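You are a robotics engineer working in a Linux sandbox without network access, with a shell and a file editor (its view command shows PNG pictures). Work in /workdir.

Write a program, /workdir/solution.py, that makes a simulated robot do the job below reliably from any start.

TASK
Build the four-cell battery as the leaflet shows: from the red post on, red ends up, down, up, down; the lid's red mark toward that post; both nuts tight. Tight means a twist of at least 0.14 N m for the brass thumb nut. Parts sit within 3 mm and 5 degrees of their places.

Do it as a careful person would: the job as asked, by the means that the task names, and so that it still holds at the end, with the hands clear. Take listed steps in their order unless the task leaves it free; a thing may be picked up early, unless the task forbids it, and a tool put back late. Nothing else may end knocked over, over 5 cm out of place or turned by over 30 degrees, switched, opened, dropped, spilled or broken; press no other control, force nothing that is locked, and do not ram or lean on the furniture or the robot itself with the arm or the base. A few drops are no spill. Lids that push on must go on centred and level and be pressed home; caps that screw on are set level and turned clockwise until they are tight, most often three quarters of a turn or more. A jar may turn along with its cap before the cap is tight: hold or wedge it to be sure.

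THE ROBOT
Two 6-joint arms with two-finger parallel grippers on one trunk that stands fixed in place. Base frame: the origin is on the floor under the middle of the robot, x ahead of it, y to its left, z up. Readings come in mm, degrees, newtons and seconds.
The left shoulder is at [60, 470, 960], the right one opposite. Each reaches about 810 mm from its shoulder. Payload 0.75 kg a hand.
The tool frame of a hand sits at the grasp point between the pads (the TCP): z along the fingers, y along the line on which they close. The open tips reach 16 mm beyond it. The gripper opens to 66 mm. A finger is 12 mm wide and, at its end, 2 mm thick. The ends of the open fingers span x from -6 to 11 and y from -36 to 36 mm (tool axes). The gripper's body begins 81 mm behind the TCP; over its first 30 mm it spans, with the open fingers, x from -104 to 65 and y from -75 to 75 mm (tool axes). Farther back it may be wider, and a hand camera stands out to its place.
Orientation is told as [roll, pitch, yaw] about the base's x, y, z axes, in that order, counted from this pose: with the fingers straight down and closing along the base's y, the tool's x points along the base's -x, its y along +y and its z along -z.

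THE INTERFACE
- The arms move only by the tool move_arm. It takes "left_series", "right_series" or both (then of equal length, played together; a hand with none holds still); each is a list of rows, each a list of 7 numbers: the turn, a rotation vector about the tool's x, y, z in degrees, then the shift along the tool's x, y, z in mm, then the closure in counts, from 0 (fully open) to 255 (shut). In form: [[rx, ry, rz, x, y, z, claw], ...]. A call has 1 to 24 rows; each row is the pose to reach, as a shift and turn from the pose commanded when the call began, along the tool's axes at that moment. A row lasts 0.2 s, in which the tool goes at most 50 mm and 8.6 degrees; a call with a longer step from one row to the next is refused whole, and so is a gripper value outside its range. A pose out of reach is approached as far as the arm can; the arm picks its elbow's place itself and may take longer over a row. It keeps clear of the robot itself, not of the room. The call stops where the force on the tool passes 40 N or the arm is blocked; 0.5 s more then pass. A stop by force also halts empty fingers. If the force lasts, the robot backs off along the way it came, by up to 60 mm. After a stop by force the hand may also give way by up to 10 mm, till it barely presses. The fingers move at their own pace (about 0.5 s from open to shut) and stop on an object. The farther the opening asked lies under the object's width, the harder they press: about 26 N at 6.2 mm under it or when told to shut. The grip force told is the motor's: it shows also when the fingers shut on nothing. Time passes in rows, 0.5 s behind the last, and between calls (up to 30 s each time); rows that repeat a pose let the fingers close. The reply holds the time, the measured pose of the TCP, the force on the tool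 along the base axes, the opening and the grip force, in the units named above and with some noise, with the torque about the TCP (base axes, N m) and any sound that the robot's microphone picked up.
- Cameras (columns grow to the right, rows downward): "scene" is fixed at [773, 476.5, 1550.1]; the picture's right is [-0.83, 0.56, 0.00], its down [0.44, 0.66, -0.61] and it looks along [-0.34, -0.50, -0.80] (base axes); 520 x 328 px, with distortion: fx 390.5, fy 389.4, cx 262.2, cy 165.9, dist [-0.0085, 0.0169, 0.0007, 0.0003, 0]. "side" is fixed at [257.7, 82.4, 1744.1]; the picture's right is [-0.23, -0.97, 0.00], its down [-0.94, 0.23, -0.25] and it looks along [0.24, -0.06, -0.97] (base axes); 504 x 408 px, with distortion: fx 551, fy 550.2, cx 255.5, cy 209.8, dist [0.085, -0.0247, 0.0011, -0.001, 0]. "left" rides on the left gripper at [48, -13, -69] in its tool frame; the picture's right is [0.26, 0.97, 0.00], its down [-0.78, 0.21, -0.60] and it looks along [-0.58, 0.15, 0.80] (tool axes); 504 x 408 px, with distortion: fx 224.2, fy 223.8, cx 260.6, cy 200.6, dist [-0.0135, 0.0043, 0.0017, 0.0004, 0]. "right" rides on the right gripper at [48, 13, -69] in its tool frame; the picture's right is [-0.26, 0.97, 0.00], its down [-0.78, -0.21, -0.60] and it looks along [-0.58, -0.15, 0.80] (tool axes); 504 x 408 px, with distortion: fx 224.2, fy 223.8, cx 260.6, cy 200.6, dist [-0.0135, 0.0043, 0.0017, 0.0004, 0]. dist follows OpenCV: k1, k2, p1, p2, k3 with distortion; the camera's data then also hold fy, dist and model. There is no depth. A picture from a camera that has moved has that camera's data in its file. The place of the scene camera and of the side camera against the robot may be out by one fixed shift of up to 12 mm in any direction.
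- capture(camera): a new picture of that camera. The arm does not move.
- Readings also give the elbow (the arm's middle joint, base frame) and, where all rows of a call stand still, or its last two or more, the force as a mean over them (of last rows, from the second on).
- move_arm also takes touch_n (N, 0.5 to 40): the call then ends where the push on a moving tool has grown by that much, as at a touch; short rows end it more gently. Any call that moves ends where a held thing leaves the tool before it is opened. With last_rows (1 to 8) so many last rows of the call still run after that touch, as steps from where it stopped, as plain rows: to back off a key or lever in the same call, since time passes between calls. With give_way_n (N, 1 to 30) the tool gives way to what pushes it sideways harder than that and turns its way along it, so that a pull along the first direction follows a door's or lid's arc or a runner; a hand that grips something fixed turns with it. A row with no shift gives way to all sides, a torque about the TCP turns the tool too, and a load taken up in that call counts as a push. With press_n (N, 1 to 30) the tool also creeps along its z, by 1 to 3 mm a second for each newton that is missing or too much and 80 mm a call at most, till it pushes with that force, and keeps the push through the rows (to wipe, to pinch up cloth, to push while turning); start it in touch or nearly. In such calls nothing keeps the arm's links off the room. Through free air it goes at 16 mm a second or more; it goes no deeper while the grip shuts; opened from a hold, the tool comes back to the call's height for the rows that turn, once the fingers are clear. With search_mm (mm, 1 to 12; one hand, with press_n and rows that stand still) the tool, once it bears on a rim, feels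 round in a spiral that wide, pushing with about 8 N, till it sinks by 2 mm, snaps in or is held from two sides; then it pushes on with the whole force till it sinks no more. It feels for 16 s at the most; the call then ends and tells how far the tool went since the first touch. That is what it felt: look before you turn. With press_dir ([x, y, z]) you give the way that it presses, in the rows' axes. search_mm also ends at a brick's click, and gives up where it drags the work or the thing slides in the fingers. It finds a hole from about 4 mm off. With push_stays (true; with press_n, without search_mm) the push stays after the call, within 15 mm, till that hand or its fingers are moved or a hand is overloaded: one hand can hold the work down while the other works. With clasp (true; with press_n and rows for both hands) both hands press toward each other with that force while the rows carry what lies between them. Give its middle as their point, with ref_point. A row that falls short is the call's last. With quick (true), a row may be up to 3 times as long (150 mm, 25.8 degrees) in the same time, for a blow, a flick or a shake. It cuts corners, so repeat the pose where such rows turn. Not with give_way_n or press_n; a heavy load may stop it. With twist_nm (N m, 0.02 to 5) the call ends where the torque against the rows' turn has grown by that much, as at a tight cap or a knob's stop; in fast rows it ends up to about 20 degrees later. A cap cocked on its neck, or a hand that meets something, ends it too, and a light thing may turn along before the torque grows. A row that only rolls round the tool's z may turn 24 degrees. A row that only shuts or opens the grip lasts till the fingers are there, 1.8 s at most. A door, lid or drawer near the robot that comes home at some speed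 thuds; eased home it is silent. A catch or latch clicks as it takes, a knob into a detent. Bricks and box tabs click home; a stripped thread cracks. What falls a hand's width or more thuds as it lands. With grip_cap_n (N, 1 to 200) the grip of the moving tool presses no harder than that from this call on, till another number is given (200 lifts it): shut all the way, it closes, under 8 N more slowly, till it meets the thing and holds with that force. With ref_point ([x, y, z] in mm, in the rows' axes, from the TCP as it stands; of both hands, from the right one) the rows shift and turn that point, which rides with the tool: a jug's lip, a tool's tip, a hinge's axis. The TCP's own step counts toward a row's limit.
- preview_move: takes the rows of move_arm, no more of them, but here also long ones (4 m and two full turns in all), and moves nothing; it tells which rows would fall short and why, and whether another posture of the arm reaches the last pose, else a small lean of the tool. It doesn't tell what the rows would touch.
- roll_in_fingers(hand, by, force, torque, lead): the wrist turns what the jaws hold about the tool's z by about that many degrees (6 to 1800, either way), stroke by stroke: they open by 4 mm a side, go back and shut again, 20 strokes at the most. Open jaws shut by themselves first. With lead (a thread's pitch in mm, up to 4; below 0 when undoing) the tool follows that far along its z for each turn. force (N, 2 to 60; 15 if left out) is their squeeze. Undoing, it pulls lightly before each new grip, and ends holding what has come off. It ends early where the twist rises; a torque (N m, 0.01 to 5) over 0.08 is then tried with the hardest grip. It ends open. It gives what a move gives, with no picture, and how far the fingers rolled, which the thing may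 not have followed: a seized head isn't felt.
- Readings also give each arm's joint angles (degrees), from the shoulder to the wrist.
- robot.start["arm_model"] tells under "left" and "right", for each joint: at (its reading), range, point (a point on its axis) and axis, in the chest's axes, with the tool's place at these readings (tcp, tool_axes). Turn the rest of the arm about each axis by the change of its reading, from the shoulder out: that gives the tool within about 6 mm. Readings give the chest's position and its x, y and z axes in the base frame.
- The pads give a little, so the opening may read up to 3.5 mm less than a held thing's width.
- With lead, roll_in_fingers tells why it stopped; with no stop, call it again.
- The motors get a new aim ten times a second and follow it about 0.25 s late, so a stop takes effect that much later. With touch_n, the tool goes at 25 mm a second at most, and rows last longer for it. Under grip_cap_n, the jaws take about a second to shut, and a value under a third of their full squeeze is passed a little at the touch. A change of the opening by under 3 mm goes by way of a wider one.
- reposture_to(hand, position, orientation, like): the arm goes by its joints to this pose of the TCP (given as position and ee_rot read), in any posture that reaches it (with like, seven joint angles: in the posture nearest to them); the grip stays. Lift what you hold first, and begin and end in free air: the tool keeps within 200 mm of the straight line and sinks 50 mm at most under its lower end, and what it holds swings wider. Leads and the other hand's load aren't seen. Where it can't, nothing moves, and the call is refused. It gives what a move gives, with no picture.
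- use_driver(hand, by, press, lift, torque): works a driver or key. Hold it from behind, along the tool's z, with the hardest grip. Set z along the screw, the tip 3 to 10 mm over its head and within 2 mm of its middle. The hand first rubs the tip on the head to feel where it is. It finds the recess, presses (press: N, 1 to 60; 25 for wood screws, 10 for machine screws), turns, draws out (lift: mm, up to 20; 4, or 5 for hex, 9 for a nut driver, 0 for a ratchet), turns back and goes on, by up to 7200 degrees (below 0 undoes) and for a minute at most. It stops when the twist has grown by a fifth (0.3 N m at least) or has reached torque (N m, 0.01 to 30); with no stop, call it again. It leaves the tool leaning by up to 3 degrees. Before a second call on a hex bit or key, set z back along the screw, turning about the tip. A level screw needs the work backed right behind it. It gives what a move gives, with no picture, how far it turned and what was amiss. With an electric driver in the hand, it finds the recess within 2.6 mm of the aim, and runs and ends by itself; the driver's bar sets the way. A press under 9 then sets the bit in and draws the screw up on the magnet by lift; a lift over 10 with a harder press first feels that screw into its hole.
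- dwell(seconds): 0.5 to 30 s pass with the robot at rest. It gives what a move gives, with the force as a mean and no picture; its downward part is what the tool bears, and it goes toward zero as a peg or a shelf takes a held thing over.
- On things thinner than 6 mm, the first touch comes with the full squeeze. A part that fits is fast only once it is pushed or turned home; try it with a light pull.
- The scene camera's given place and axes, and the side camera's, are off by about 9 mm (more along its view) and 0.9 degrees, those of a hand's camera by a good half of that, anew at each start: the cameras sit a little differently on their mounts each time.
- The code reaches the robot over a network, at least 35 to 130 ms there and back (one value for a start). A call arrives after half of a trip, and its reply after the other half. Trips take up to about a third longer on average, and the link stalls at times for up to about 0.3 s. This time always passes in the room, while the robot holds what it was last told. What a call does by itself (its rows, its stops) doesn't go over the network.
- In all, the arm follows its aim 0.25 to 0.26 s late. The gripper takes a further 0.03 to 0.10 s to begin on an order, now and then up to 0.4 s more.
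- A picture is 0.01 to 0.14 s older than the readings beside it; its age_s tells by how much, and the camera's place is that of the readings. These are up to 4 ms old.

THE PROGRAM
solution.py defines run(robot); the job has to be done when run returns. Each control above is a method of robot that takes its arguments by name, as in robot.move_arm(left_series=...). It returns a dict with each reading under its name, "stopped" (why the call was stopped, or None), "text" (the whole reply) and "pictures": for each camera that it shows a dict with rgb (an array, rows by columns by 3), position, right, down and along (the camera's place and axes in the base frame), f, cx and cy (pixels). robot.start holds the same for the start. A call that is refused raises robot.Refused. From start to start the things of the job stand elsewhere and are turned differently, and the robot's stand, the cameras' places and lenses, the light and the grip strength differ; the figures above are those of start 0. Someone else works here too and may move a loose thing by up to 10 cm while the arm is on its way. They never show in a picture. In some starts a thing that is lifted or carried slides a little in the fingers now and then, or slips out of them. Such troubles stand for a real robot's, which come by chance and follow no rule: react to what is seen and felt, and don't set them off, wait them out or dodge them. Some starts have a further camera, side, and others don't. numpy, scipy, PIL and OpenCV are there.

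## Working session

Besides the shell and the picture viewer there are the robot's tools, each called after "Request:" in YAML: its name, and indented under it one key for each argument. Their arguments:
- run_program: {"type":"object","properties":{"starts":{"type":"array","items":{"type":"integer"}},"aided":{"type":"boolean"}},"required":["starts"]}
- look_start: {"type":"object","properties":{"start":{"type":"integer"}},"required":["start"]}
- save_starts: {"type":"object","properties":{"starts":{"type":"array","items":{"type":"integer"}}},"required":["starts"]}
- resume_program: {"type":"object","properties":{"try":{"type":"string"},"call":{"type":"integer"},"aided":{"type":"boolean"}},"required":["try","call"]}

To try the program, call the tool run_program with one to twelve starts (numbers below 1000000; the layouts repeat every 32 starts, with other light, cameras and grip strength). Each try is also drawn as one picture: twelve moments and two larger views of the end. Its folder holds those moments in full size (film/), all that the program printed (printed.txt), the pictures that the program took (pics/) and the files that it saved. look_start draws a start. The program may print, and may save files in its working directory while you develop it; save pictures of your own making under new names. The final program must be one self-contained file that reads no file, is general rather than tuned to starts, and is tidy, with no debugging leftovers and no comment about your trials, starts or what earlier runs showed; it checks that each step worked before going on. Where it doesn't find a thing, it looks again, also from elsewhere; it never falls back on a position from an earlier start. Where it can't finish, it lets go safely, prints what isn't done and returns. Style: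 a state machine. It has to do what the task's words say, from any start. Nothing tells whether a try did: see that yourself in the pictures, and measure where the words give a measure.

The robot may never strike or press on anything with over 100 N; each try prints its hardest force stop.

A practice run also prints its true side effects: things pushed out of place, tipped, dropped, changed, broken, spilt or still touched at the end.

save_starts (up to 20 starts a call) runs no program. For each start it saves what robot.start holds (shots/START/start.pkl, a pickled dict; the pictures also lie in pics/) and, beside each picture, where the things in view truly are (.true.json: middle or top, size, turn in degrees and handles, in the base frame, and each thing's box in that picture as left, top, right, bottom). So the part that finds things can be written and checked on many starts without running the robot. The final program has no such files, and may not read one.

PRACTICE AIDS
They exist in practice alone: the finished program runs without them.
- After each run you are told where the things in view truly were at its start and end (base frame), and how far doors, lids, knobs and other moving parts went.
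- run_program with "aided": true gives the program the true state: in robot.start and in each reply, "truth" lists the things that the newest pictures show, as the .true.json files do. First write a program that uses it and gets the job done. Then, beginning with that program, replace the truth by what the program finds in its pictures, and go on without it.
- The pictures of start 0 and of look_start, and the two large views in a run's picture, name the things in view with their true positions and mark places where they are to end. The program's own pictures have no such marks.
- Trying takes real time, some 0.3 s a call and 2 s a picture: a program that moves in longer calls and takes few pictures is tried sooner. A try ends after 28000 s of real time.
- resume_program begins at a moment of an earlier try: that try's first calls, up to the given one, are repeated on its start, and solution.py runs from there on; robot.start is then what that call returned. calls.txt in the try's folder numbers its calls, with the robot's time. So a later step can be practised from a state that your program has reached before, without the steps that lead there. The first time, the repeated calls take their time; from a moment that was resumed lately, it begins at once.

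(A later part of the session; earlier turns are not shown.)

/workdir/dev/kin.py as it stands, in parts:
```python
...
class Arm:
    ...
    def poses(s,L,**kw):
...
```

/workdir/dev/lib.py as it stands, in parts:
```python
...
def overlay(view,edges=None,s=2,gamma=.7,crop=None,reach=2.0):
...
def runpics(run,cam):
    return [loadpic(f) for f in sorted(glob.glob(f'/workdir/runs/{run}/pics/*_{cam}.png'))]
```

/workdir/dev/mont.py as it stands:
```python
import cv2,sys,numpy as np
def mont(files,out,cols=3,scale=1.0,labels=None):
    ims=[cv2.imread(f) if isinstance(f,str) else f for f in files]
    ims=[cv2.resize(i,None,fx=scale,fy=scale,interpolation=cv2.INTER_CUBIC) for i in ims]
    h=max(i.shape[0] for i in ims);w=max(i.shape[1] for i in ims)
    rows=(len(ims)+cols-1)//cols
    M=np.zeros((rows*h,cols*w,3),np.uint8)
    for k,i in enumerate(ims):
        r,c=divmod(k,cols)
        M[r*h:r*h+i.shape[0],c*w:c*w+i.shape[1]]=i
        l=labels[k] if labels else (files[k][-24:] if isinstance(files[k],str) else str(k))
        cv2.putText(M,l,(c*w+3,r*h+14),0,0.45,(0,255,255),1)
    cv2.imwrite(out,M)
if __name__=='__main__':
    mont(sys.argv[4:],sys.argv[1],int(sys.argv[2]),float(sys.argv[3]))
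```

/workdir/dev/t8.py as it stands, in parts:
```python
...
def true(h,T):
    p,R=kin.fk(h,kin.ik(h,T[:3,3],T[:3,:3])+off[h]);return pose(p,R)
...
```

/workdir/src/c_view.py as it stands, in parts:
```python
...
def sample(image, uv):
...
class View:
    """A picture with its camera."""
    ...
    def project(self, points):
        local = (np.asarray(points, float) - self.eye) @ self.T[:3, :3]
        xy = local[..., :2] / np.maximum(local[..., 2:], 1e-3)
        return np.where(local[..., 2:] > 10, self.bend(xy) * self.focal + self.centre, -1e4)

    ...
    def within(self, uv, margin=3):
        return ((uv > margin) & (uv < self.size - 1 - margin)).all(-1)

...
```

```bash
cd /workdir && cat src/c_view.py && cat dev/kin.py && cat dev/lib.py
```

```text
# ----------------------------------------------------------------------------
# Seeing: the edges that a set of bodies would show are matched to a picture.
# ----------------------------------------------------------------------------
def tint(rgb):
    """Colour on a scale where light matters little: logarithmic, with hue stressed."""
    level = np.log(np.asarray(rgb, np.float32) + 14)
    grey = level.mean(-1, keepdims=True)
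    return 0.6 * grey + 1.6 * (level - grey)


def sample(image, uv):
    flat = uv.reshape(-1, 2).astype(np.float32)
    padded = np.zeros((-(-len(flat) // 1024) * 1024, 2), np.float32)
    padded[:len(flat)] = flat
    values = cv2.remap(image, padded.reshape(-1, 1024, 2), None, cv2.INTER_LINEAR,
                       borderMode=cv2.BORDER_REPLICATE)
    return values.reshape(len(padded), -1)[:len(flat)].reshape(*uv.shape[:-1], -1)


def agreement(seen, expected):
    """How well a colour step that is seen agrees with the expected one, from 0 to 1."""
    size = np.sqrt((expected ** 2).sum(-1))
    along = np.maximum((seen * expected).sum(-1), 0) / size
    aligned = along ** 2 / ((seen ** 2).sum(-1) + 1e-4)
    return aligned * along ** 2 / (along ** 2 + (0.05 + 0.22 * size) ** 2)


class Edges:
    """Samples of visible edges: place, pixel, normal in the picture, expected colour step."""

    def __init__(self, points, uv, normal, step):
        self.points, self.uv, self.normal, self.step = points, uv, normal, step

    def __len__(self):
        return len(self.points)

    def __getitem__(self, keep):
        return Edges(self.points[keep], self.uv[keep], self.normal[keep], self.step[keep])


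class Fit:
    """A rigid correction, how certain it is, and the share of edges that bear it out."""

    def __init__(self, move, covariance, share, count):
        self.move, self.covariance, self.share, self.count = move, covariance, share, count


class View:
    """A picture with its camera."""

    def __init__(self, picture):
        self.rgb = np.asarray(picture["rgb"], np.float32)
        self.size = np.array(self.rgb.shape[1::-1])
        self.focal = np.array([picture["f"], picture.get("fy", picture["f"])], float)
        self.centre = np.array([picture["cx"], picture["cy"]], float)
        self.dist = np.array(picture.get("dist", np.zeros(5)), float)
        axes = np.array([picture["right"], picture["down"], picture["along"]], float).T
        self.told = pose(picture["position"], Rotation.from_matrix(axes).as_matrix())
        self.T = self.told.copy()
        self.tints = tint(cv2.GaussianBlur(self.rgb, (0, 0), 0.6))
        self.slopes = {}

    @property
    def eye(self):
        return self.T[:3, 3]

    def bend(self, xy):
        k1, k2, p1, p2, k3 = self.dist
        x, y = xy[..., 0], xy[..., 1]
        r = np.minimum(x * x + y * y, 4.0)
        gain = 1 + r * (k1 + r * (k2 + r * k3))
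        return np.stack([x * gain + 2 * p1 * x * y + p2 * (r + 2 * x * x),
                         y * gain + 2 * p2 * x * y + p1 * (r + 2 * y * y)], -1)

    def project(self, points):
        local = (np.asarray(points, float) - self.eye) @ self.T[:3, :3]
        xy = local[..., :2] / np.maximum(local[..., 2:], 1e-3)
        return np.where(local[..., 2:] > 10, self.bend(xy) * self.focal + self.centre, -1e4)

    def rays(self, uv):
        bent = (np.asarray(uv, float) - self.centre) / self.focal
        xy = bent.copy()
        for _ in range(4):
            xy += bent - self.bend(xy)
        return unit(np.concatenate([xy, np.ones_like(xy[..., :1])], -1)) @ self.T[:3, :3].T

    def on_level(self, uv, height):
        rays = self.rays(uv)
        return self.eye + rays * (height - self.eye[2]) / np.minimum(rays[..., 2:], -1e-3)

    def within(self, uv, margin=3):
        return ((uv > margin) & (uv < self.size - 1 - margin)).all(-1)

    def trace(self, bodies, uv):
        """For each pixel: the distance, the colour and the index of the body that it shows."""
        rays = self.rays(uv)
        depth, owner = np.full(len(rays), np.inf), np.full(len(rays), -1)
        colour = np.tile(np.array(PAINT["floor"], float), (len(rays), 1))
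        for index, body in enumerate(bodies):
            R = body.T[:3, :3]
            origin, local = (self.eye - body.place) @ R, rays @ R
            for solid in body.solids:
                offset = solid.middle - origin
                near = np.flatnonzero(offset @ offset - (local @ offset) ** 2 < solid.reach ** 2)
                if not len(near):
                    continue
                distance, normal, sunk = solid.trace(origin, local[near])
                first = distance < depth[near]
                shade = np.where(sunk, 0.45, 0.68 + 0.32 * np.maximum(normal @ R[2], 0))
                depth[near[first]], owner[near[first]] = distance[first], index
                colour[near[first]] = solid.colour * shade[first, None]
        return depth, colour, owner

    def edges(self, targets, others, spacing=3.0):
        """The edges of the targets that should show, with the other bodies about."""
        points, tangents = [], []
        for body in targets:
            eye = apply(inv(body.T), self.eye)
            for solid in body.solids:
                if solid.edges:
                    p, t = solid.outline(eye)
                    points.append(apply(body.T, p))
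                    tangents.append(t @ body.T[:3, :3].T)
        points, tangents = np.vstack(points), np.vstack(tangents)
        uv = self.project(points)
        along = unit(self.project(points + 0.1 * tangents) - uv)
        normal = np.c_[-along[:, 1], along[:, 0]]
        keep = self.within(uv)
        points, uv, normal = points[keep], uv[keep], normal[keep]
        count = len(points)
        probes = np.vstack([uv + normal * k for k in (-2.5, -0.4, 0.4, 2.5)])
        depth, colour, owner = (a.reshape(4, count, -1) for a in self.trace(targets + others, probes))
        distance = norm(points - self.eye, axis=1)[:, None]
        own = (np.abs(depth[1:3] - distance) < 1.5 + 0.012 * distance) & (owner[1:3] < len(targets))
        hidden = (depth < distance - 6) & (owner >= len(targets))
        colour = tint(colour)
        step = colour[2] - colour[1]
        steady = ((colour[3] - colour[0]) * step).sum(1) > 0.3 * (step ** 2).sum(1)
        keep = own.any(0)[:, 0] & ~hidden.any(0)[:, 0] & steady & (norm(step, axis=1) > 0.2)
        edges = Edges(points, uv, normal, step)[keep]
        cells = np.floor(edges.uv / spacing) @ (1, 4096)
        return edges[np.sort(np.unique(cells, return_index=True)[1])]

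    def shifts(self, points, pivot):
        """How the points' pixels move with a small shift and turn about the pivot."""
        uv = self.project(points)
        steps = np.eye(6) * 0.05
        return np.stack([self.project(apply(motion(s, pivot), points)) - uv for s in steps], -1) / 0.05

    def support(self, edges, uv, blur):
        """How well the picture shows these edges at each of several sets of pixels."""
        if blur not in self.slopes:
            smooth = cv2.GaussianBlur(self.tints, (0, 0), blur) * (0.31 * np.hypot(blur, 1.2))
            self.slopes[blur] = [cv2.Sobel(smooth, -1, 1 - k, k) for k in (0, 1)]
        normal = edges.normal.astype(np.float32)
        seen = sum(sample(self.slopes[blur][k], uv) * normal[:, k:k + 1] for k in (0, 1))
        return np.where(self.within(uv, 0), agreement(seen, edges.step.astype(np.float32)), 0.15).mean(-1)

    def search(self, edges, pivot, covariance):
        """The step within the covariance that best lays the edges on the picture."""
        random = np.random.default_rng(len(edges))
        edges = edges[random.permutation(len(edges))[:170]]
        shifts = self.shifts(edges.points, pivot)
        root = np.linalg.cholesky(covariance)
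        shifts = (shifts @ root).reshape(-1, 6)
        width = np.sqrt((shifts ** 2).sum(1).mean())
        draws = random.normal(size=(int(np.clip(20 * width ** 2, 200, 2400)), 6)) * 1.15
        draws[0] = 0
        for blur, jitter in ((2.4, 2.6), (2.4, 1.8), (1.2, 1.3), (1.2, 0.8), (1.2, 0.0)):
            uv = edges.uv + (draws @ shifts.T).reshape(len(draws), -1, 2)
            score = self.support(edges, uv, blur) - 0.004 * (draws ** 2).sum(1)
            best = draws[np.argsort(-score)[:24]]
            if not jitter:
                return root @ best[0]
            metric = shifts.T @ shifts / len(shifts) * 4 / jitter ** 2 + np.eye(6) * 3
            noise = random.normal(size=(12 * len(best), 6)) @ np.linalg.cholesky(inv(metric)).T
            draws = np.vstack([best, np.repeat(best, 12, axis=0) + noise])

    def match(self, edges, reach):
        """For each edge: how far along its normal the picture has it, and how plainly."""
        offsets = np.arange(-reach - 1.5, reach + 1.6, 0.5)
        along = np.c_[edges.normal[:, 1], -edges.normal[:, 0]]
        uv = edges.uv[:, None] + edges.normal[:, None] * offsets[:, None]
        profile = sum(sample(self.rgb, uv + k * along[:, None]) for k in (-1.2, 0, 1.2)) / 3
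        after, before = (profile[:, 5:-1] + profile[:, 6:]) / 2, (profile[:, 1:-5] + profile[:, :-6]) / 2
        offsets = offsets[3:-3]
        quality = agreement(tint(after) - tint(before), edges.step[:, None])
        rows = np.arange(len(edges))
        rough = (quality * np.exp(-0.5 * (offsets / reach) ** 2)).argmax(1)
        change = after - before
        sharp = (change * unit(change[rows, rough])[:, None]).sum(-1)
        peak = np.where(np.abs(offsets - offsets[rough, None]) <= 1.5, sharp, -1e9).argmax(1)
        inner = np.clip(peak, 1, len(offsets) - 2)
        a, b, c = (sharp[rows, inner + k] for k in (-1, 0, 1))
        found = (peak == inner) & (b >= a) & (b >= c)
        between = np.clip(0.5 * (a - c) / np.minimum(a - 2 * b + c, -1e-6), -0.5, 0.5)
        return offsets[inner] + 0.5 * between, quality[rows, inner] * found

    def fit(self, targets, others, pivot, covariance, search=True):
        """The motion of the targets, expected within the covariance, that the picture shows."""
        prior = inv(covariance)
        step, result = np.zeros(6), Fit(np.eye(4), covariance, 0.0, 0)
        for reach in ((0.0, 4.0, 3.0, 2.0) if search else (4.0, 3.0, 2.0)):
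            move = motion(step, pivot)
            edges = self.edges([body.at(move @ body.T) for body in targets], others)
            if len(edges) < 8:
                break
            if not reach:
                step = self.search(edges, pivot, covariance)
                continue
            offset, quality = self.match(edges, reach)
            slope = np.einsum("nk,nkj->nj", edges.normal, self.shifts(edges.points, pivot + step[:3]))
            trust = quality / (0.7 ** 2 * np.clip(len(edges) / 40, 2, 10))
            change = np.zeros(6)
            for scale in (0.5 * reach, 0.35 * reach, 0.25 * reach, 0.25 * reach):
                weight = trust / (1 + ((offset - slope @ change) / scale) ** 2) ** 1.5
                information = slope.T @ (slope * weight[:, None]) + prior
                change = np.linalg.solve(information, slope.T @ (weight * offset) - prior @ step)
            step = np.r_[step[:3] + change[:3], rotvec(rot(change[3:]) @ rot(step[3:]))]
            good = (np.abs(offset - slope @ change) < 1.0) & (quality > 0.2)
            result = Fit(motion(step, pivot), inv(information), good.mean(), int(good.sum()))
        return result


import numpy as np, cv2, json, pickle, time
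from scipy.spatial.transform import Rotation as Rot
R0=np.diag([-1.,1,-1])
def rpy2R(r): return Rot.from_euler('xyz',r,degrees=True).as_matrix()@R0
def R2rpy(R): return Rot.from_matrix(R@R0).as_euler('xyz',degrees=True)
def rv(R): return np.degrees(Rot.from_matrix(R).as_rotvec())
def Rv(v): return Rot.from_rotvec(np.radians(v)).as_matrix()
def Ry(a):
    c,s=np.cos(np.radians(a)),np.sin(np.radians(a));return np.array([[c,0,s],[0,1,0],[-s,0,c]])
def Rz(a):
    c,s=np.cos(np.radians(a)),np.sin(np.radians(a));return np.array([[c,-s,0],[s,c,0],[0,0,1]])
SG={'left':-1,'right':1}
SH={'left':np.array([60,470,960.]),'right':np.array([60,-470,960.])}
LO=np.array([-175,-104,2,-175,-105,-175.]);HI=np.array([175,70,178,175,126,175.])
def fk(h,q,full=False):
    s=SG[h];A=Rz(s*q[0]);B=A@Ry(q[1]);e=SH[h]+B@[59.55,0,300];C=B@Ry(q[2]);w=e+C@[0,0,300.]
    D=C@Rz(s*q[3]);E=D@Ry(q[4]);R=E@Rz(s*q[5]);p=w+R[:,2]*199.7
    if full: return p,R,np.array([SH[h],SH[h],e,w,w,w]),np.array([[0,0,s],A[:,1],B[:,1],s*C[:,2],D[:,1],s*E[:,2]])
    return p,R
def jac(h,q):
    p,R,P,A=fk(h,q,True)
    return np.vstack([np.cross(A,p-P).T,A.T])
def ik(h,p,R):
    s=SG[h];w=p-199.7*R[:,2]-SH[h];a=np.hypot(59.55,300);off=np.degrees(np.arctan2(59.55,300))
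    r=np.hypot(w[0],w[1]);d=np.hypot(r,w[2]);c=(d*d-a*a-300**2)/(2*a*300)
    if abs(c)>1: return None
    b=np.arccos(c);q2=np.degrees(b)+off
    q1=np.degrees(np.arctan2(r,w[2])-np.arctan2(300*np.sin(b),a+300*np.cos(b)))-off
    q0=np.degrees(np.arctan2(w[1],w[0]));M=(Rz(q0)@Ry(q1+q2)).T@R
    q4=np.degrees(np.arccos(np.clip(M[2,2],-1,1)));q3=np.degrees(np.arctan2(M[1,2],M[0,2]));q5=np.degrees(np.arctan2(M[2,1],-M[2,0]))
    q=np.array([s*q0,q1,q2,s*q3,q4,s*q5])
    return q
def ok(q,m=4): return q is not None and np.all(q>LO+m) and np.all(q<HI-m) and q[2]>20
def toolR(az,tilt,roll=0):
    # wrist leans toward azimuth az (deg), camera on the low side when roll=0
    return Rz(az-180)@Ry(-tilt)@R0@Rz(roll)
class Arm:
    def __init__(s,robot,h,log=None):
        s.r=robot;s.h=h;s.last=robot.start;s.log=log if log is not None else []
        s.cp=np.array(s.last[h+'_position']);s.cR=rpy2R(s.last[h+'_ee_rot']);s.claw=0
    @property
    def p(s): return np.array(s.last[s.h+'_position'])
    @property
    def R(s): return rpy2R(s.last[s.h+'_ee_rot'])
    def poses(s,L,**kw):
        for i in range(0,len(L),24):
            C=L[i:i+24]
            rows=[[float(x) for x in (*rv(s.cR.T@R),*(s.cR.T@(p-s.cp)),s.claw)] for p,R in C]
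            s.last=s.r.move_arm(**{s.h+'_series':rows},**kw)
            s.cp,s.cR=C[-1]
            s.log.append(dict(kind='move',h=s.h,cp=s.cp,cR=s.cR,kw=kw,n=len(C),r=dict(s.last)))
            if s.last['stopped']: break
        return s.last
    def goq(s,q,hold=0,step=35,ang=7,**kw):
        q0=ik(s.h,s.cp,s.cR);n=1
        while True:
            L=[fk(s.h,q0+(q-q0)*i/n) for i in range(n+1)]
            if all(np.linalg.norm(a[0]-b[0])<step and np.linalg.norm(rv(a[1].T@b[1]))<ang for a,b in zip(L,L[1:])): break
            n+=1
        return s.poses(L[1:]+[L[-1]]*hold,**kw)
    def go(s,p,R,step=35,ang=7,hold=0,**kw):
        p=np.array(p,float);d=p-s.cp;w=rv(s.cR.T@R)
        n=max(1,int(np.ceil(max(np.linalg.norm(d)/step,np.linalg.norm(w)/ang))))
        L=[(s.cp+d*(i+1)/n,s.cR@Rv(w*(i+1)/n)) for i in range(n)]
        return s.poses(L+[L[-1]]*hold,**kw)
    def snap(s,cam=None):
        r=s.r.capture(camera=cam or s.h);s.log.append(dict(kind='pic',h=s.h,cp=s.cp,cR=s.cR,r=dict(r),prev=dict(s.last)));return r
    def rep(s,tag=''):
        print(tag,s.h,'t',s.last['time'],'err',np.round(s.p-s.cp,1),np.round(rv(s.R@s.cR.T),1),'F',s.last[s.h+'_force'],s.last['stopped'])
def truth(st,name): return [t for t in st['truth'] if t['name']==name]
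import sys,glob,pickle,json,time,os
sys.path.insert(0,'/workdir/dev')
from mont import mont
for f in sorted(glob.glob('/workdir/src/*.py')):
    exec(compile(open(f).read(),f,'exec'))
np.set_printoptions(precision=2,suppress=True,linewidth=170)
def overlay(view,edges=None,s=2,gamma=.7,crop=None,reach=2.0):
    im=cv2.resize((255*(view.rgb/255)**gamma).astype(np.uint8)[...,::-1],None,fx=s,fy=s,interpolation=cv2.INTER_CUBIC)
    for e in (edges if isinstance(edges,list) else [edges]):
      if e is not None and len(e):
        o,q=view.match(e,reach)
        for (u,v),oo,qq in zip(e.uv,o,q):
            cv2.circle(im,(int((u+.5)*s*16-8),int((v+.5)*s*16-8)),12 if s>1.2 else 7,(0,255,0) if abs(oo)<1 and qq>.2 else (255,0,255),-1,cv2.LINE_AA,4)
    if crop is not None:
        c,w,h=crop;x0=int(np.clip(c[0]-w/2,0,view.size[0]-w));y0=int(np.clip(c[1]-h/2,0,view.size[1]-h))
        im=im[int(y0*s):int((y0+h)*s),int(x0*s):int((x0+w)*s)]
    return im
def render(view,bodies):
    u,v=np.meshgrid(np.arange(view.size[0]),np.arange(view.size[1]))
    d,c,o=view.trace(bodies,np.c_[u.ravel(),v.ravel()].astype(float))
    return c.reshape(view.size[1],view.size[0],3).astype(np.uint8)[...,::-1].copy()
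def oldpics(run):
    return [e for e in pickle.load(open(f'/workdir/runs/{run}/log.pkl','rb')) if e['kind']=='pic']
def rpy(r): return Rotation.from_euler('xyz',r,degrees=True).as_matrix()@DOWN
def loadpic(f):
    p=json.load(open(f[:-4]+'.json'));p['rgb']=cv2.imread(f)[...,::-1].copy();return p
def runpics(run,cam):
    return [loadpic(f) for f in sorted(glob.glob(f'/workdir/runs/{run}/pics/*_{cam}.png'))]
```

```bash
cd /workdir && cat dev/t5.py dev/t6.py && cat dev/list2.py && python3 dev/list2.py | head -40 && cat dev/mont.py
```

```text
from lib import *
from scipy.optimize import least_squares
NOM={'left':pose([48,-13,-69],rot([-31.16,-23.98,72.44])),'right':pose([48,13,-69],rot([-25.66,-33.37,100.8]))}
def fingers(g,op):
    x0,x1,y0,t0,xa,xb,y1,t1,k=g;S=[]
    for s in (-1,1):
        o=op/2*k
        S.append(Solid('finger',quad(xa,xb,s*(o+y1),s*(o+y1+t1),-38),quad(x0,x1,s*(o+y0),s*(o+y0+t0),16)))
    return Body(S)
g=np.array([-5,4,0,2,-14,18,1.5,17,1.])
wall=Body([box('table',(-900,900),(-900,900),(100,110),edges=False)])
D=[]
for run in ('006_start1','006_start24'):
    for h in NOM:
        for p,op in zip(runpics(run,h)[1:],(66,48,31.9,18.9)):
            D.append((run,h,View(p),op))
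for s in range(32):
    st=pickle.load(open(f'shots/{s}/start.pkl','rb'))
    for h in NOM: D.append((s,h,View(st['pictures'][h]),66))
keys=sorted({(str(d[0]),d[1]) for d in D});C={k:np.zeros(6) for k in keys}
def cam(k,c): return motion(c,NOM[k[1]][:3,3])@NOM[k[1]]
def edges(v,f):
    e=v.edges([f],[wall]);return e[(norm(e.step,axis=1)>.6)&(e.points[:,2]>-34)]
# the coarse stage: fit each camera
for k in keys:
    d=[d for d in D if (str(d[0]),d[1])==k][0];v=d[2];v.T=NOM[k[1]].copy()
    r=v.fit([fingers(g,66)],[wall],v.eye.copy(),spread(4,4,4,.3,.3,.3))
    C[k]=difference(NOM[k[1]],inv(r.move)@v.T)
for it,reach in enumerate((6,5,4,3,2,2)):
    A=[];b=[];n=len(g)+6*len(keys);Hs=np.zeros((n,n));gs=np.zeros(n);res=[]
    for d in D:
        k=(str(d[0]),d[1]);v=d[2];v.T=cam(k,C[k]);f=fingers(g,d[3]);e=edges(v,f)
        o,q=v.match(e,reach);J=np.zeros((len(e),n));i=len(g)+6*keys.index(k)
        J[:,i:i+6]=-np.einsum('nk,nkj->nj',e.normal,v.shifts(e.points,v.eye))
        # bilinear coordinates of the samples
        P=e.points;sg=np.sign(P[:,1]);w=(P[:,2]+38)/54
        def parts(g): 
            x0,x1,y0,t0,xa,xb,y1,t1,kk=g
            return xa+(x0-xa)*w,xb+(x1-xb)*w,d[3]/2*kk+y1+(y0-y1)*w,t1+(t0-t1)*w
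        a,bb,yy,tt=parts(g);u=(P[:,0]-a)/(bb-a);vv=(abs(P[:,1])-yy)/tt
        for j in range(len(g)):
            g2=g.copy();g2[j]+=.01;a,bb,yy,tt=parts(g2)
            J[:,j]=((v.project(np.c_[a+u*(bb-a),sg*(yy+vv*tt),P[:,2]])-e.uv)*e.normal).sum(1)/.01
        wt=q/(1+(o/(reach*.35))**2)*(1 if isinstance(d[0],str) else .3);Hs+=J.T@(J*wt[:,None]);gs+=J.T@(wt*o);res+=list(o[q>.3])
    pr=np.r_[[.01]*8,10,np.tile([1/9]*3+[1/.09]*3,len(keys))];x=np.r_[np.zeros(len(g)),np.concatenate([C[k] for k in keys])]
    dx=np.linalg.solve(Hs*.3+np.diag(pr),gs*.3-pr*x);g+=dx[:len(g)]
    for i,k in enumerate(keys): C[k]+=dx[len(g)+6*i:][:6]
    print(g,np.median(np.abs(res)))
for h in NOM:
    M=np.array([C[k] for k in keys if k[1]==h]);print(h,M.mean(0),M.std(0),abs(M).max(0))
print({k:C[k] for k in keys if len(k[0])>3 or k[0] in('1','24','7','4')})
pickle.dump(C,open('dev/mounts.pkl','wb'))
ims=[]
for d in [D[i] for i in (0,3,6,12,15,20)]:
    k=(str(d[0]),d[1]);v=d[2];v.T=cam(k,C[k]);ims.append(overlay(v,edges(v,fingers(g,d[3])),s=2,crop=((252,230),320,240)))
mont(ims,'pics/a.png',3,1)
from lib import *
from scipy.spatial import cKDTree
NOM={'left':pose([48,-13,-69],rot([-31.16,-23.98,72.44])),'right':pose([48,13,-69],rot([-25.66,-33.37,100.8]))}
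C=pickle.load(open('dev/mounts.pkl','rb'))
def fingers(op):
    S=[]
    for s in (-1,1):
        o=op/2;a=quad(-1.3,8.5,s*(o+.1),s*(o+1.7),16);b=quad(-20.5,19.2,s*(o+5.3),s*(o+25.7),-38);c=quad(-26,36,s*(o+6),s*(o+32),-58)
        S+=[Solid('finger',b,a),Solid('finger',c,b,edges=False),box('finger',(-26,30),(s*(o+6),s*(o+32)),(-80,-58),edges=False)]
    return S
G=dict(bt=8.5,fx=22,fy=78,fix=17,fiy=73,hh=16,hx=16,hy=72,pitch=25,pr=11,py=62,sr=5,sh=60,rr=2.5,rh=88,tr=1.7,th=96,cr=10.5,cl=35,cred=20,cz=10.5,
  sx=16,sy=72,st=8,shr=11,ssr=3,lx=16,ly=72,lt=18,lb=8,lf=52,lr=3,m0=22,m1=48,kx=10,ky=12,kh=22,ox=4.5,oy=8,oh=30,fh=8,bx=75,by=290)
if os.path.exists('dev/G.pkl'): G.update(pickle.load(open('dev/G.pkl','rb')))
def scene(g,st):
    class o: pass
    o.__dict__;o=type('o',(),g)
    T={t['name']:t for t in st};H=np.array(T['cell holder']['centre']);H[2]=758.8
    board=Body([box('cream',(-10-o.bx,-10+o.bx),(-o.by,o.by),(-o.bt,0))]+[box('blue',(s*o.fix,s*o.fx),(-o.fy,o.fy),(0,o.fh)) for s in(-1,1)]+[box('blue',(-o.fix,o.fix),(s*o.fiy,s*o.fy),(0,o.fh)) for s in(-1,1)],pose(H))
    holder=Body([box('black',(-o.hx,o.hx),(-o.hy,o.hy),(0,o.hh),bores=[(0,k*o.pitch,o.pr,4) for k in(-1.5,-.5,.5,1.5)])]+sum([[rod(c,o.sr,(o.hh,o.sh),0,s*o.py),rod('steel',o.rr,(o.sh,o.rh),0,s*o.py),rod('steel',o.tr,(o.rh,o.th),0,s*o.py)] for s,c in((1,'red'),(-1,'black'))],[]),pose(H))
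    cell=[rod('teal',o.cr,(-o.cl,o.cred)),rod('red',o.cr,(o.cred,o.cl))]
    B=[board,holder]+[Body(cell,pose(H+[x,y,o.cz],rot([90,0,0]))) for x in(-45,15) for y in(135,240)]
    if T['white spacer']['yaw']==-90: B.append(Body([box('white',(-o.sx,o.sx),(-o.sy,o.sy),(0,o.st),bores=[(0,k*o.pitch,o.shr,-9) for k in(-1.5,-.5,.5,1.5)]+[(0,s*o.py,o.ssr,-9) for s in(-1,1)])],pose(H+[-45,-185,0])))
    if T['grey contact lid']['yaw']==-90: B.append(Body([box('grey',(-o.lx,o.lx),(-o.ly,o.ly),(o.lb,o.lt),bores=[(0,s*o.py,o.lr,-9) for s in(-1,1)]),box('red',(-o.lx+.5,o.lx-.5),(o.m0,o.m1),(o.lt,o.lt+.2)),box('black',(-o.kx,o.kx),(-o.ky,o.ky),(o.lt,o.kh)),box('orange',(-o.ox,o.ox),(-o.oy,o.oy),(o.kh,o.oh))]+[box('grey',(-o.lx,o.lx),(s*o.lf,s*o.ly),(0,o.lb)) for s in(-1,1)],pose(H+[25,-185,0])))
    L=np.array(T['cell leaflet']['centre']);L[2]=750
    O=[Body([box('table',(-130,600),(-900,900),(-40,-o.bt),edges=False)],pose(H)),Body([Solid('paper',quad(-96,96,-210,210,0),quad(50,55,-210,210,265),edges=False)],pose(L))]
    return B,O,H
def allpts(v,B):
    return np.vstack([apply(b.T,s.outline(apply(inv(b.T),v.eye))[0]) for b in B for s in b.solids])
if __name__=='__main__':
  D=[]
  for run,s in (('004_start7',7),('004_start4',4),('006_start1',1),('006_start24',24)):
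    st=sum([json.load(open(f))['things'] for f in glob.glob(f'shots/{s}/pics/*.true.json')],[])
    for h in NOM:
        k=(run,h) if (run,h) in C else (str(s),h);M=motion(C[k],NOM[h][:3,3])@NOM[h]
        P=runpics(run,h)[1:]
        if run.startswith('006'): P=P[:1]+P[6:(-2 if (s,h)==(24,'left') else None)]
        for p in P:
            v=View(p);v.T=v.told@inv(NOM[h])@M;D.append(dict(run=run,h=h,v=v,st=st,M=M,T0=v.T.copy()))
  for d in D:
    v=d['v'];B,O,H=scene(G,d['st']);F=Body(fingers(66),v.T@inv(d['M']))
    r=v.fit(B,O+[F],F.place,spread(6,6,6,2,2,2));v.T=inv(r.move)@v.T;d['share']=r.share
  print(np.array([d['share'] for d in D]))
  keys=list(G);fixed=('hx','hy','bx','by')
  for it,reach in enumerate((5,4,3,2.5,2,2)):
    n=len(keys);Hs=np.zeros((n,n));gs=np.zeros(n);res=[];keep=[]
    S={}
    for d in D:
        if d['run'] not in S: S[d['run']]=[scene(G,d['st'])]+[scene({**G,k:G[k]+1e-4},d['st']) for k in keys]
        v=d['v'];B,O,H=S[d['run']][0];F=Body(fingers(66),v.T@inv(d['M']));e=v.edges(B,O+[F]);o,q=v.match(e,reach)
        P=allpts(v,B);ix=cKDTree(P).query(e.points)[1];J=np.zeros((len(e),n))
        for j,k in enumerate(keys):
            P2=allpts(v,S[d['run']][j+1][0])
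            if len(P2)==len(P): J[:,j]=((v.project(P2[ix])-e.uv)*e.normal).sum(1)/1e-4
        K=np.einsum('nk,nkj->nj',e.normal,v.shifts(e.points,v.eye));w=q/(1+(o/(reach*.35))**2)
        A=inv(K.T@(K*w[:,None])+np.eye(6)*1);Bm=K.T@(J*w[:,None]);b=K.T@(w*o)
        d['share']=((abs(o)<1)&(q>.2)).mean()
        if d['share']>.3 or it<2: Hs+=J.T@(J*w[:,None])-Bm.T@A@Bm;gs+=J.T@(w*o)-Bm.T@A@b
        keep.append((A,Bm,b));res+=list(o[q>.3])
    dx=np.linalg.solve(Hs+np.diag([1e7 if k in fixed else 1 for k in keys]),gs)
    for k,x in zip(keys,dx): G[k]+=x
    for d,(A,Bm,b) in zip(D,keep): v=d['v'];v.T=inv(motion(A@(b-Bm@dx),v.eye))@v.T
    print(np.median(np.abs(res)),np.mean([d['share'] for d in D]))
  print({k:round(float(x),2) for k,x in G.items()});print(np.array([d['share'] for d in D]))
  pickle.dump(G,open('dev/G.pkl','wb'));pickle.dump([dict(run=d['run'],h=d['h'],T=d['v'].T,told=d['v'].told,M=d['M'],share=d['share']) for d in D],open('dev/poses.pkl','wb'))
  ims=[]
  for i in (2,5,89,92):
    d=D[i];v=d['v'];B,O,H=scene(G,d['st']);ims.append(overlay(v,v.edges(B,O+[Body(fingers(66),v.T@inv(d['M']))]),s=2,crop=((252,150),504,300)))
  mont(ims,'pics/a.png',2,1)
import json,glob,pickle,numpy as np
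for s in range(32):
    seen={}
    for f in glob.glob(f'shots/{s}/pics/*.true.json'):
        for t in json.load(open(f))['things']:
            seen[(t['name'],tuple(t['centre']))]=t
    T=[seen[k] for k in sorted(seen)]
    h=[t for t in T if t['name']=='cell holder'][0]
    c=np.array(h['centre'])
    def r(t): 
        d=np.array(t['centre'])-c
        return f"({d[0]:.0f},{d[1]:.0f},z{t['centre'][2]:.0f} y{t['yaw']:.0f} t{t['tilt']})"
    cells=sorted((round(t['centre'][0]-c[0]),round(t['centre'][1]-c[1])) for t in T if t['name']=='teal cell')
    print(s,c[:2],h['yaw'],'N',*[r(t) for t in T if 'thumb' in t['name']],'L',*[r(t) for t in T if 'lid' in t['name']],'S',*[r(t) for t in T if 'spacer' in t['name']],'F',*[r(t) for t in T if 'leaflet' in t['name']], '' if cells==[(-45,135),(-45,240),(15,135),(15,240)] else cells)
0 [585.  10.] -90.0 N (-95,-142,z758 y54 t16) (-45,-17,z766 y-42 t0) L (68,-266,z766 y51 t2) S (-45,-185,z763 y-90 t0) F (170,30,z883 y-90 t0) 
1 [485. -90.] -90.0 N (-111,62,z757 y163 t0) (-62,-11,z766 y73 t0) L (25,-185,z774 y-90 t0) S (-45,-185,z763 y-90 t0) F (170,30,z883 y-90 t0) 
2 [485. -90.] -90.0 N (-113,-11,z757 y156 t0) (-74,-40,z766 y165 t0) L (25,-185,z774 y-90 t0) S (-70,-185,z763 y-70 t0) F (189,106,z883 y-95 t0) 
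3 [435. -40.] -90.0 N (-95,-140,z758 y34 t17) (43,45,z766 y-26 t0) L (25,-185,z774 y-90 t0) S (-45,-185,z763 y-90 t0) F (171,34,z883 y-90 t0) 
4 [485. -40.] -90.0 N (-97,-144,z757 y62 t0) (45,-114,z766 y163 t0) L (54,-273,z770 y-93 t4) S (-45,-185,z763 y-90 t0) F (170,30,z883 y-90 t0) 
5 [485. -40.] -90.0 N (-84,129,z766 y115 t0) (-32,-127,z766 y61 t0) L (25,-185,z774 y-90 t0) S (-73,-259,z763 y-106 t0) F (170,30,z883 y-90 t0) 
6 [535.  60.] -90.0 N (-96,-173,z757 y67 t0) (-51,15,z766 y-119 t0) L (25,-185,z774 y-90 t0) S (-45,-185,z763 y-90 t0) F (170,30,z883 y-90 t0) 
7 [535.  10.] -90.0 N (-113,-143,z757 y-89 t0) (-44,0,z766 y76 t0) L (25,-185,z774 y-90 t0) S (-47,-209,z763 y113 t0) F (170,30,z883 y-90 t0) 
8 [485. -90.] -90.0 N (-97,223,z757 y-13 t0) (-93,-257,z760 y36 t59) L (25,-185,z774 y-90 t0) S (-79,-150,z763 y-109 t0) F (170,30,z883 y-90 t0) 
9 [535. -40.] -90.0 N (-106,49,z757 y110 t0) (-59,-14,z766 y31 t0) L (25,-185,z774 y-90 t0) S (-45,-185,z763 y-90 t0) F (170,30,z883 y-90 t0) 
10 [585.  10.] -90.0 N (-112,163,z757 y178 t0) (-63,13,z766 y104 t0) L (12,-162,z774 y93 t0) S (-73,-211,z763 y107 t0) F (170,30,z883 y-90 t0) 
11 [535. -40.] -90.0 N (-83,78,z766 y-11 t0) (74,-247,z758 y-65 t18) L (-35,-271,z774 y-156 t0) S (-90,-124,z761 y-85 t20) F (170,30,z883 y-90 t0) 
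12 [535.  10.] -90.0 N (-18,-282,z766 y-83 t0) (-18,-153,z766 y-7 t0) L (25,-185,z774 y-90 t0) S (-94,-63,z761 y-103 t13) F (170,30,z883 y-90 t0) 
13 [535. -90.] -90.0 N (-102,-110,z757 y-165 t0) (-25,-104,z766 y123 t0) L (67,-275,z770 y-58 t4) S (-46,-210,z763 y-96 t0) F (170,30,z883 y-90 t0) 
14 [485.  10.] -90.0 N (-108,-59,z757 y-43 t0) (126,-221,z757 y-18 t0) L (33,-206,z774 y83 t0) S (-51,-218,z763 y-74 t0) F (170,30,z883 y-90 t0) 
15 [485.  10.] -90.0 N (-100,72,z757 y-166 t0) (-44,-16,z766 y42 t0) L (25,-185,z774 y-90 t0) S (-57,-196,z763 y73 t0) F (170,30,z883 y-90 t0) 
16 [535.  10.] -90.0 N (-122,-7,z757 y81 t180) (43,-7,z766 y58 t0) L (25,-185,z774 y-90 t0) S (-68,-248,z763 y-127 t0) F (170,30,z883 y-90 t0) 
17 [435. -40.] -90.0 N (-103,221,z757 y86 t0) (-12,-139,z766 y-33 t0) L (42,-196,z774 y-90 t0) S (-71,-260,z763 y-81 t0) F (170,30,z883 y-90 t0) 
18 [585.  10.] -90.0 N (-93,120,z760 y-102 t53) (-58,57,z766 y59 t0) L (84,-306,z765 y-109 t0) S (-75,-186,z763 y73 t0) F (170,30,z883 y-90 t0) 
19 [535.  10.] -90.0 N (-82,97,z766 y144 t0) (-62,14,z766 y52 t0) L (25,-185,z774 y-90 t0) S (-45,-185,z763 y-90 t0) F (170,30,z883 y-90 t0) 
20 [485. -90.] -90.0 N (-118,123,z757 y58 t180) (-92,-2,z758 y153 t21) L (25,-185,z774 y-90 t0) S (-27,-253,z763 y-85 t0) F (170,30,z883 y-90 t0) 
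21 [535.  10.] -90.0 N (-113,-138,z757 y-179 t0) (52,-278,z766 y14 t0) L (-89,-257,z770 y94 t4) S (-24,-267,z763 y91 t0) F (170,30,z883 y-90 t0) 
22 [435.  10.] -90.0 N (-99,149,z760 y97 t90) (-61,18,z766 y-13 t0) L (25,-185,z774 y-90 t0) S (-50,-269,z763 y-70 t0) F (170,30,z883 y-90 t0) 
23 [485.  10.] -90.0 N (-96,-79,z757 y-176 t0) (-53,36,z766 y83 t0) L (25,-185,z774 y-90 t0) S (-72,-185,z763 y-94 t0) F (180,118,z883 y-89 t0) 
24 [485.  10.] -90.0 N (-97,-109,z757 y41 t0) (-96,213,z757 y-160 t0) L (25,-185,z774 y-90 t0) S (-45,-185,z763 y-90 t0) F (180,106,z883 y-89 t0) 
25 [585. -40.] -90.0 N (-109,105,z757 y-122 t0) (-96,-246,z757 y-147 t0) L (24,-200,z774 y-86 t0) S (-45,-185,z763 y-90 t0) F (170,30,z883 y-90 t0) 
26 [ 435. -140.] -90.0 N (-113,-117,z757 y-81 t0) (-58,-5,z766 y-111 t0) L (39,-269,z770 y83 t4) S (-45,-185,z763 y-90 t0) F (170,30,z883 y-90 t0) 
27 [435. -90.] -90.0 N (-106,110,z757 y-106 t0) (-83,26,z766 y8 t0) L (-84,-74,z770 y109 t4) S (-59,-237,z763 y-93 t0) F (171,45,z883 y-90 t0) 
28 [485.  10.] -90.0 N (-113,-215,z757 y-41 t0) (-97,132,z760 y-89 t90) L (25,-185,z774 y-90 t0) S (-45,-185,z763 y-90 t0) F (170,30,z883 y-90 t0) 
29 [485.  10.] -90.0 N (-105,24,z757 y-48 t0) (-50,62,z766 y-39 t0) L (25,-185,z774 y-90 t0) S (-68,-240,z763 y71 t0) F (170,30,z883 y-90 t0) 
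30 [485. -90.] -90.0 N (-107,44,z757 y-74 t0) (-99,-42,z760 y-84 t90) L (25,-185,z774 y-90 t0) S (-45,-185,z763 y-90 t0) F (170,30,z883 y-90 t0) 
31 [ 535. -140.] -90.0 N (-119,145,z757 y101 t180) (-97,185,z759 y-79 t40) L (25,-185,z774 y-90 t0) S (-45,-185,z763 y-90 t0) F (170,30,z883 y-90 t0) 
import cv2,sys,numpy as np
def mont(files,out,cols=3,scale=1.0,labels=None):
    ims=[cv2.imread(f) if isinstance(f,str) else f for f in files]
    ims=[cv2.resize(i,None,fx=scale,fy=scale,interpolation=cv2.INTER_CUBIC) for i in ims]
    h=max(i.shape[0] for i in ims);w=max(i.shape[1] for i in ims)
    rows=(len(ims)+cols-1)//cols
    M=np.zeros((rows*h,cols*w,3),np.uint8)
    for k,i in enumerate(ims):
        r,c=divmod(k,cols)
        M[r*h:r*h+i.shape[0],c*w:c*w+i.shape[1]]=i
        l=labels[k] if labels else (files[k][-24:] if isinstance(files[k],str) else str(k))
        cv2.putText(M,l,(c*w+3,r*h+14),0,0.45,(0,255,255),1)
    cv2.imwrite(out,M)
if __name__=='__main__':
    mont(sys.argv[4:],sys.argv[1],int(sys.argv[2]),float(sys.argv[3]))
```

View /workdir/start0/pics/000_side.png

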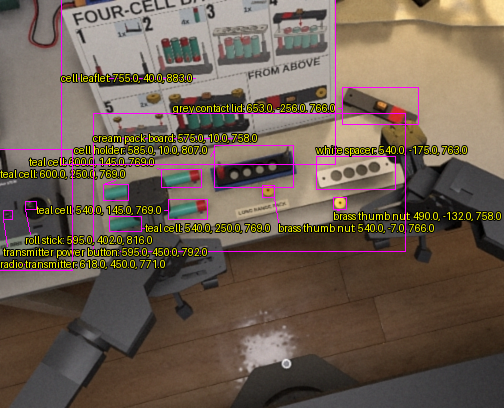

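```bash
cd /workdir && ls runs/006_start24/pics | head -50 && python3 dev/mont.py pics/a.png 3 1 $(ls runs/006_start24/pics/*_right.png | sed -n '1p;8p;10p') $(ls runs/006_start24/pics/*_left.png | sed -n '1p;8p;10p'); cat solution.py | tail -30; cat dev/G.pkl | python3 -c "import pickle,sys;print({k:round(float(v),2) for k,v in pickle.load(sys.stdin.buffer).items()})"
```

```text
000_left.json
000_left.png
000_right.json
000_right.png
000_scene.json
000_scene.png
000_side.json
000_side.png
006_left.json
006_left.png
008_left.json
008_left.png
010_left.json
010_left.png
013_left.json
013_left.png
015_left.json
015_left.png
017_left.json
017_left.png
021_right.json
021_right.png
023_right.json
023_right.png
025_right.json
025_right.png
028_right.json
028_right.png
030_right.json
030_right.png
032_right.json
032_right.png
035_right.json
035_right.png
037_right.json
037_right.png
040_right.json
040_right.png
042_right.json
042_right.png
044_right.json
044_right.png
047_right.json
047_right.png
049_right.json
049_right.png
052_right.json
052_right.png
057_left.json
057_left.png
        print(tag,s.h,'t',s.last['time'],'err',np.round(s.p-s.cp,1),np.round(rv(s.R@s.cR.T),1),'F',s.last[s.h+'_force'],s.last['stopped'])
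def truth(st,name): return [t for t in st['truth'] if t['name']==name]
def run(robot):
    st=robot.start;log=[]
    H=np.array(truth(st,'cell holder')[0]['centre']);H[2]=759
    A={h:Arm(robot,h,log) for h in SG}
    rng=np.random.default_rng(0);np.set_printoptions(precision=2,suppress=True,linewidth=150)
    park={h:ik(h,np.array([280,-SG[h]*400,1020.]),toolR(180,0)) for h in SG}
    for h in SG: A[h].goq(park[h])
    for h in SG:
        a=A[h];p0=H+[-50,-SG[h]*30,110];d=SH[h]-p0;R=toolR(np.degrees(np.arctan2(d[1],d[0]))+15*SG[h],48)
        a.goq(ik(h,p0+[0,0,20],R))
        tip=R.T@[0,0,-55]
        for name in ('straight4','straight10','straight2','runup2','runup4','dither','ditherslow','smallrun'):
            E=[];Q=[]
            for k in range(7):
                p=p0+np.r_[rng.normal(size=2)*1.2,0];q=ik(h,p,R);qa=ik(h,p+[0,0,25],R)
                sg=np.sign(qa-q);sg[sg==0]=1
                if name.startswith('runup'): qa=q+sg*np.maximum(abs(qa-q),[.8,0,1.5,2,2,2])
                if name=='smallrun': qa=q+sg*np.array([.5,2.2,1.5,1.2,1.2,1.2])
                a.goq(qa)
                n={'straight4':4,'straight10':10,'straight2':2,'runup2':2,'runup4':4,'smallrun':2}.get(name,4)
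                L=[qa+(q-qa)*(i+1)/n for i in range(n)]
                amp=np.array([.5,0,1.2,1.2,1.2,1.2])
                if name=='dither': L+=[q+amp*(-1)**i*(1-i/12) for i in range(13)]
                if name=='ditherslow': L+=[q+amp*.7*(-1)**(i//2)*(1-i/18) for i in range(19)]
                a.poses([fk(h,x) for x in L]+[fk(h,q)])
                E.append(a.p+a.R@tip-p-R@tip);Q.append(q-ik(h,a.p,a.R))
            print(h,f'{name:11}',np.mean(E,0),'sd',np.std(E,0),'lag',np.mean(Q,0),'sd',np.std(Q,0))
        a.goq(park[h])
{'bt': 9.22, 'fx': 22.38, 'fy': 78.43, 'fix': 16.2, 'fiy': 72.39, 'hh': 16.69, 'hx': 16.0, 'hy': 72.0, 'pitch': 24.5, 'pr': 10.94, 'py': 61.03, 'sr': 5.56, 'sh': 58.85, 'rr': 2.15, 'rh': 88.7, 'tr': 1.56, 'th': 94.94, 'cr': 9.96, 'cl': 34.99, 'cred': 18.09, 'cz': 10.72, 'sx': 16.1, 'sy': 72.09, 'st': 7.93, 'shr': 10.94, 'ssr': 2.63, 'lx': 15.88, 'ly': 71.65, 'lt': 14.98, 'lb': 1.82, 'lf': 52.49, 'lr': 2.57, 'm0': 21.67, 'm1': 47.16, 'kx': 7.59, 'ky': 12.85, 'kh': 19.63, 'ox': 3.66, 'oy': 7.88, 'oh': 29.24, 'fh': 7.23, 'bx': 75.0, 'by': 290.0}
```

View /workdir/pics/a.png

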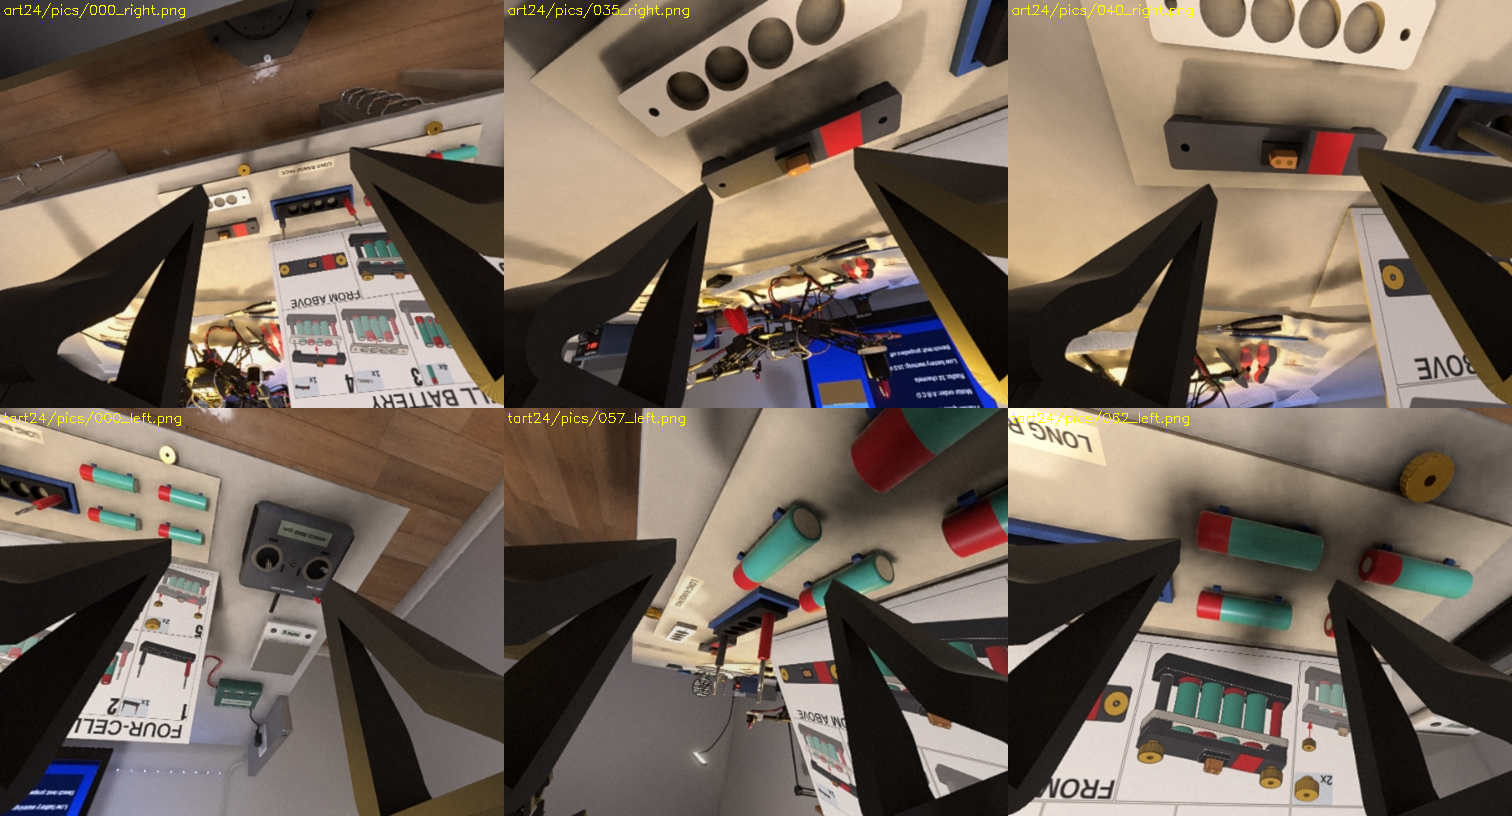

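```bash
cd /workdir && cat > dev/t9.py <<'E'
from lib import *
P=pickle.load(open('dev/poses.pkl','rb'))
D=[]
for run,s in (('004_start7',7),('004_start4',4),('006_start1',1),('006_start24',24)):
    st=sum([json.load(open(f))['things'] for f in glob.glob(f'shots/{s}/pics/*.true.json')],[])
    for h in ('left','right'):
        Q=runpics(run,h)[1:]
        if run.startswith('006'): Q=Q[:1]+Q[6:(-2 if (s,h)==(24,'left') else None)]
        for p in Q: D.append((run,h,p,st))
def views():
    for (run,h,p,st),q in zip(D,P):
        v=View(p);v.T=q['T'];H=np.array([t for t in st if t['name']=='cell holder'][0]['centre']);H[2]=758.8
        yield run,h,v,st,H
if __name__=='__main__':
    ims=[];ims2=[]
    for run,h,v,st,H in views():
        for t in {tuple(t['centre']):t for t in st if 'thumb' in t['name']}.values():
            c=np.array(t['centre']);uv=v.project(c);d=norm(c-v.eye)
            if v.within(uv,25) and d<170 and uv[1]<140: ims.append((d,overlay(v,None,s=3,crop=(uv,70,70),gamma=.8)))
        for x in(-45,15):
          for y in (135,240):
            c=H+[x,y,10];uv=v.project(c);d=norm(c-v.eye)
            if v.within(uv,45) and d<190 and uv[1]<150:
                u,w=np.meshgrid(np.arange(-50,50,.25),np.arange(-25,25,.25))
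                pts=np.stack([w+c[0],u+c[1],0*u+H[2]+4],-1)
                im=sample(v.rgb,v.project(pts));im=(255*(im/255)**.7).astype(np.uint8)[...,::-1].copy()
                for k in range(0,400,40): im[::4,k]=255
                for k in range(20,200,40): im[k,::4]=255
                ims2.append((d,im))
    ims.sort(key=lambda a:a[0]);ims2.sort(key=lambda a:a[0])
    mont([i for d,i in ims[:12]],'pics/a.png',6,1);mont([i for d,i in ims2[:9]],'pics/b.png',3,1)
    mont(['pics/a.png','pics/b.png'],'pics/c.png',1,1)
E
python3 dev/t9.py
```

```text
(no output)
```

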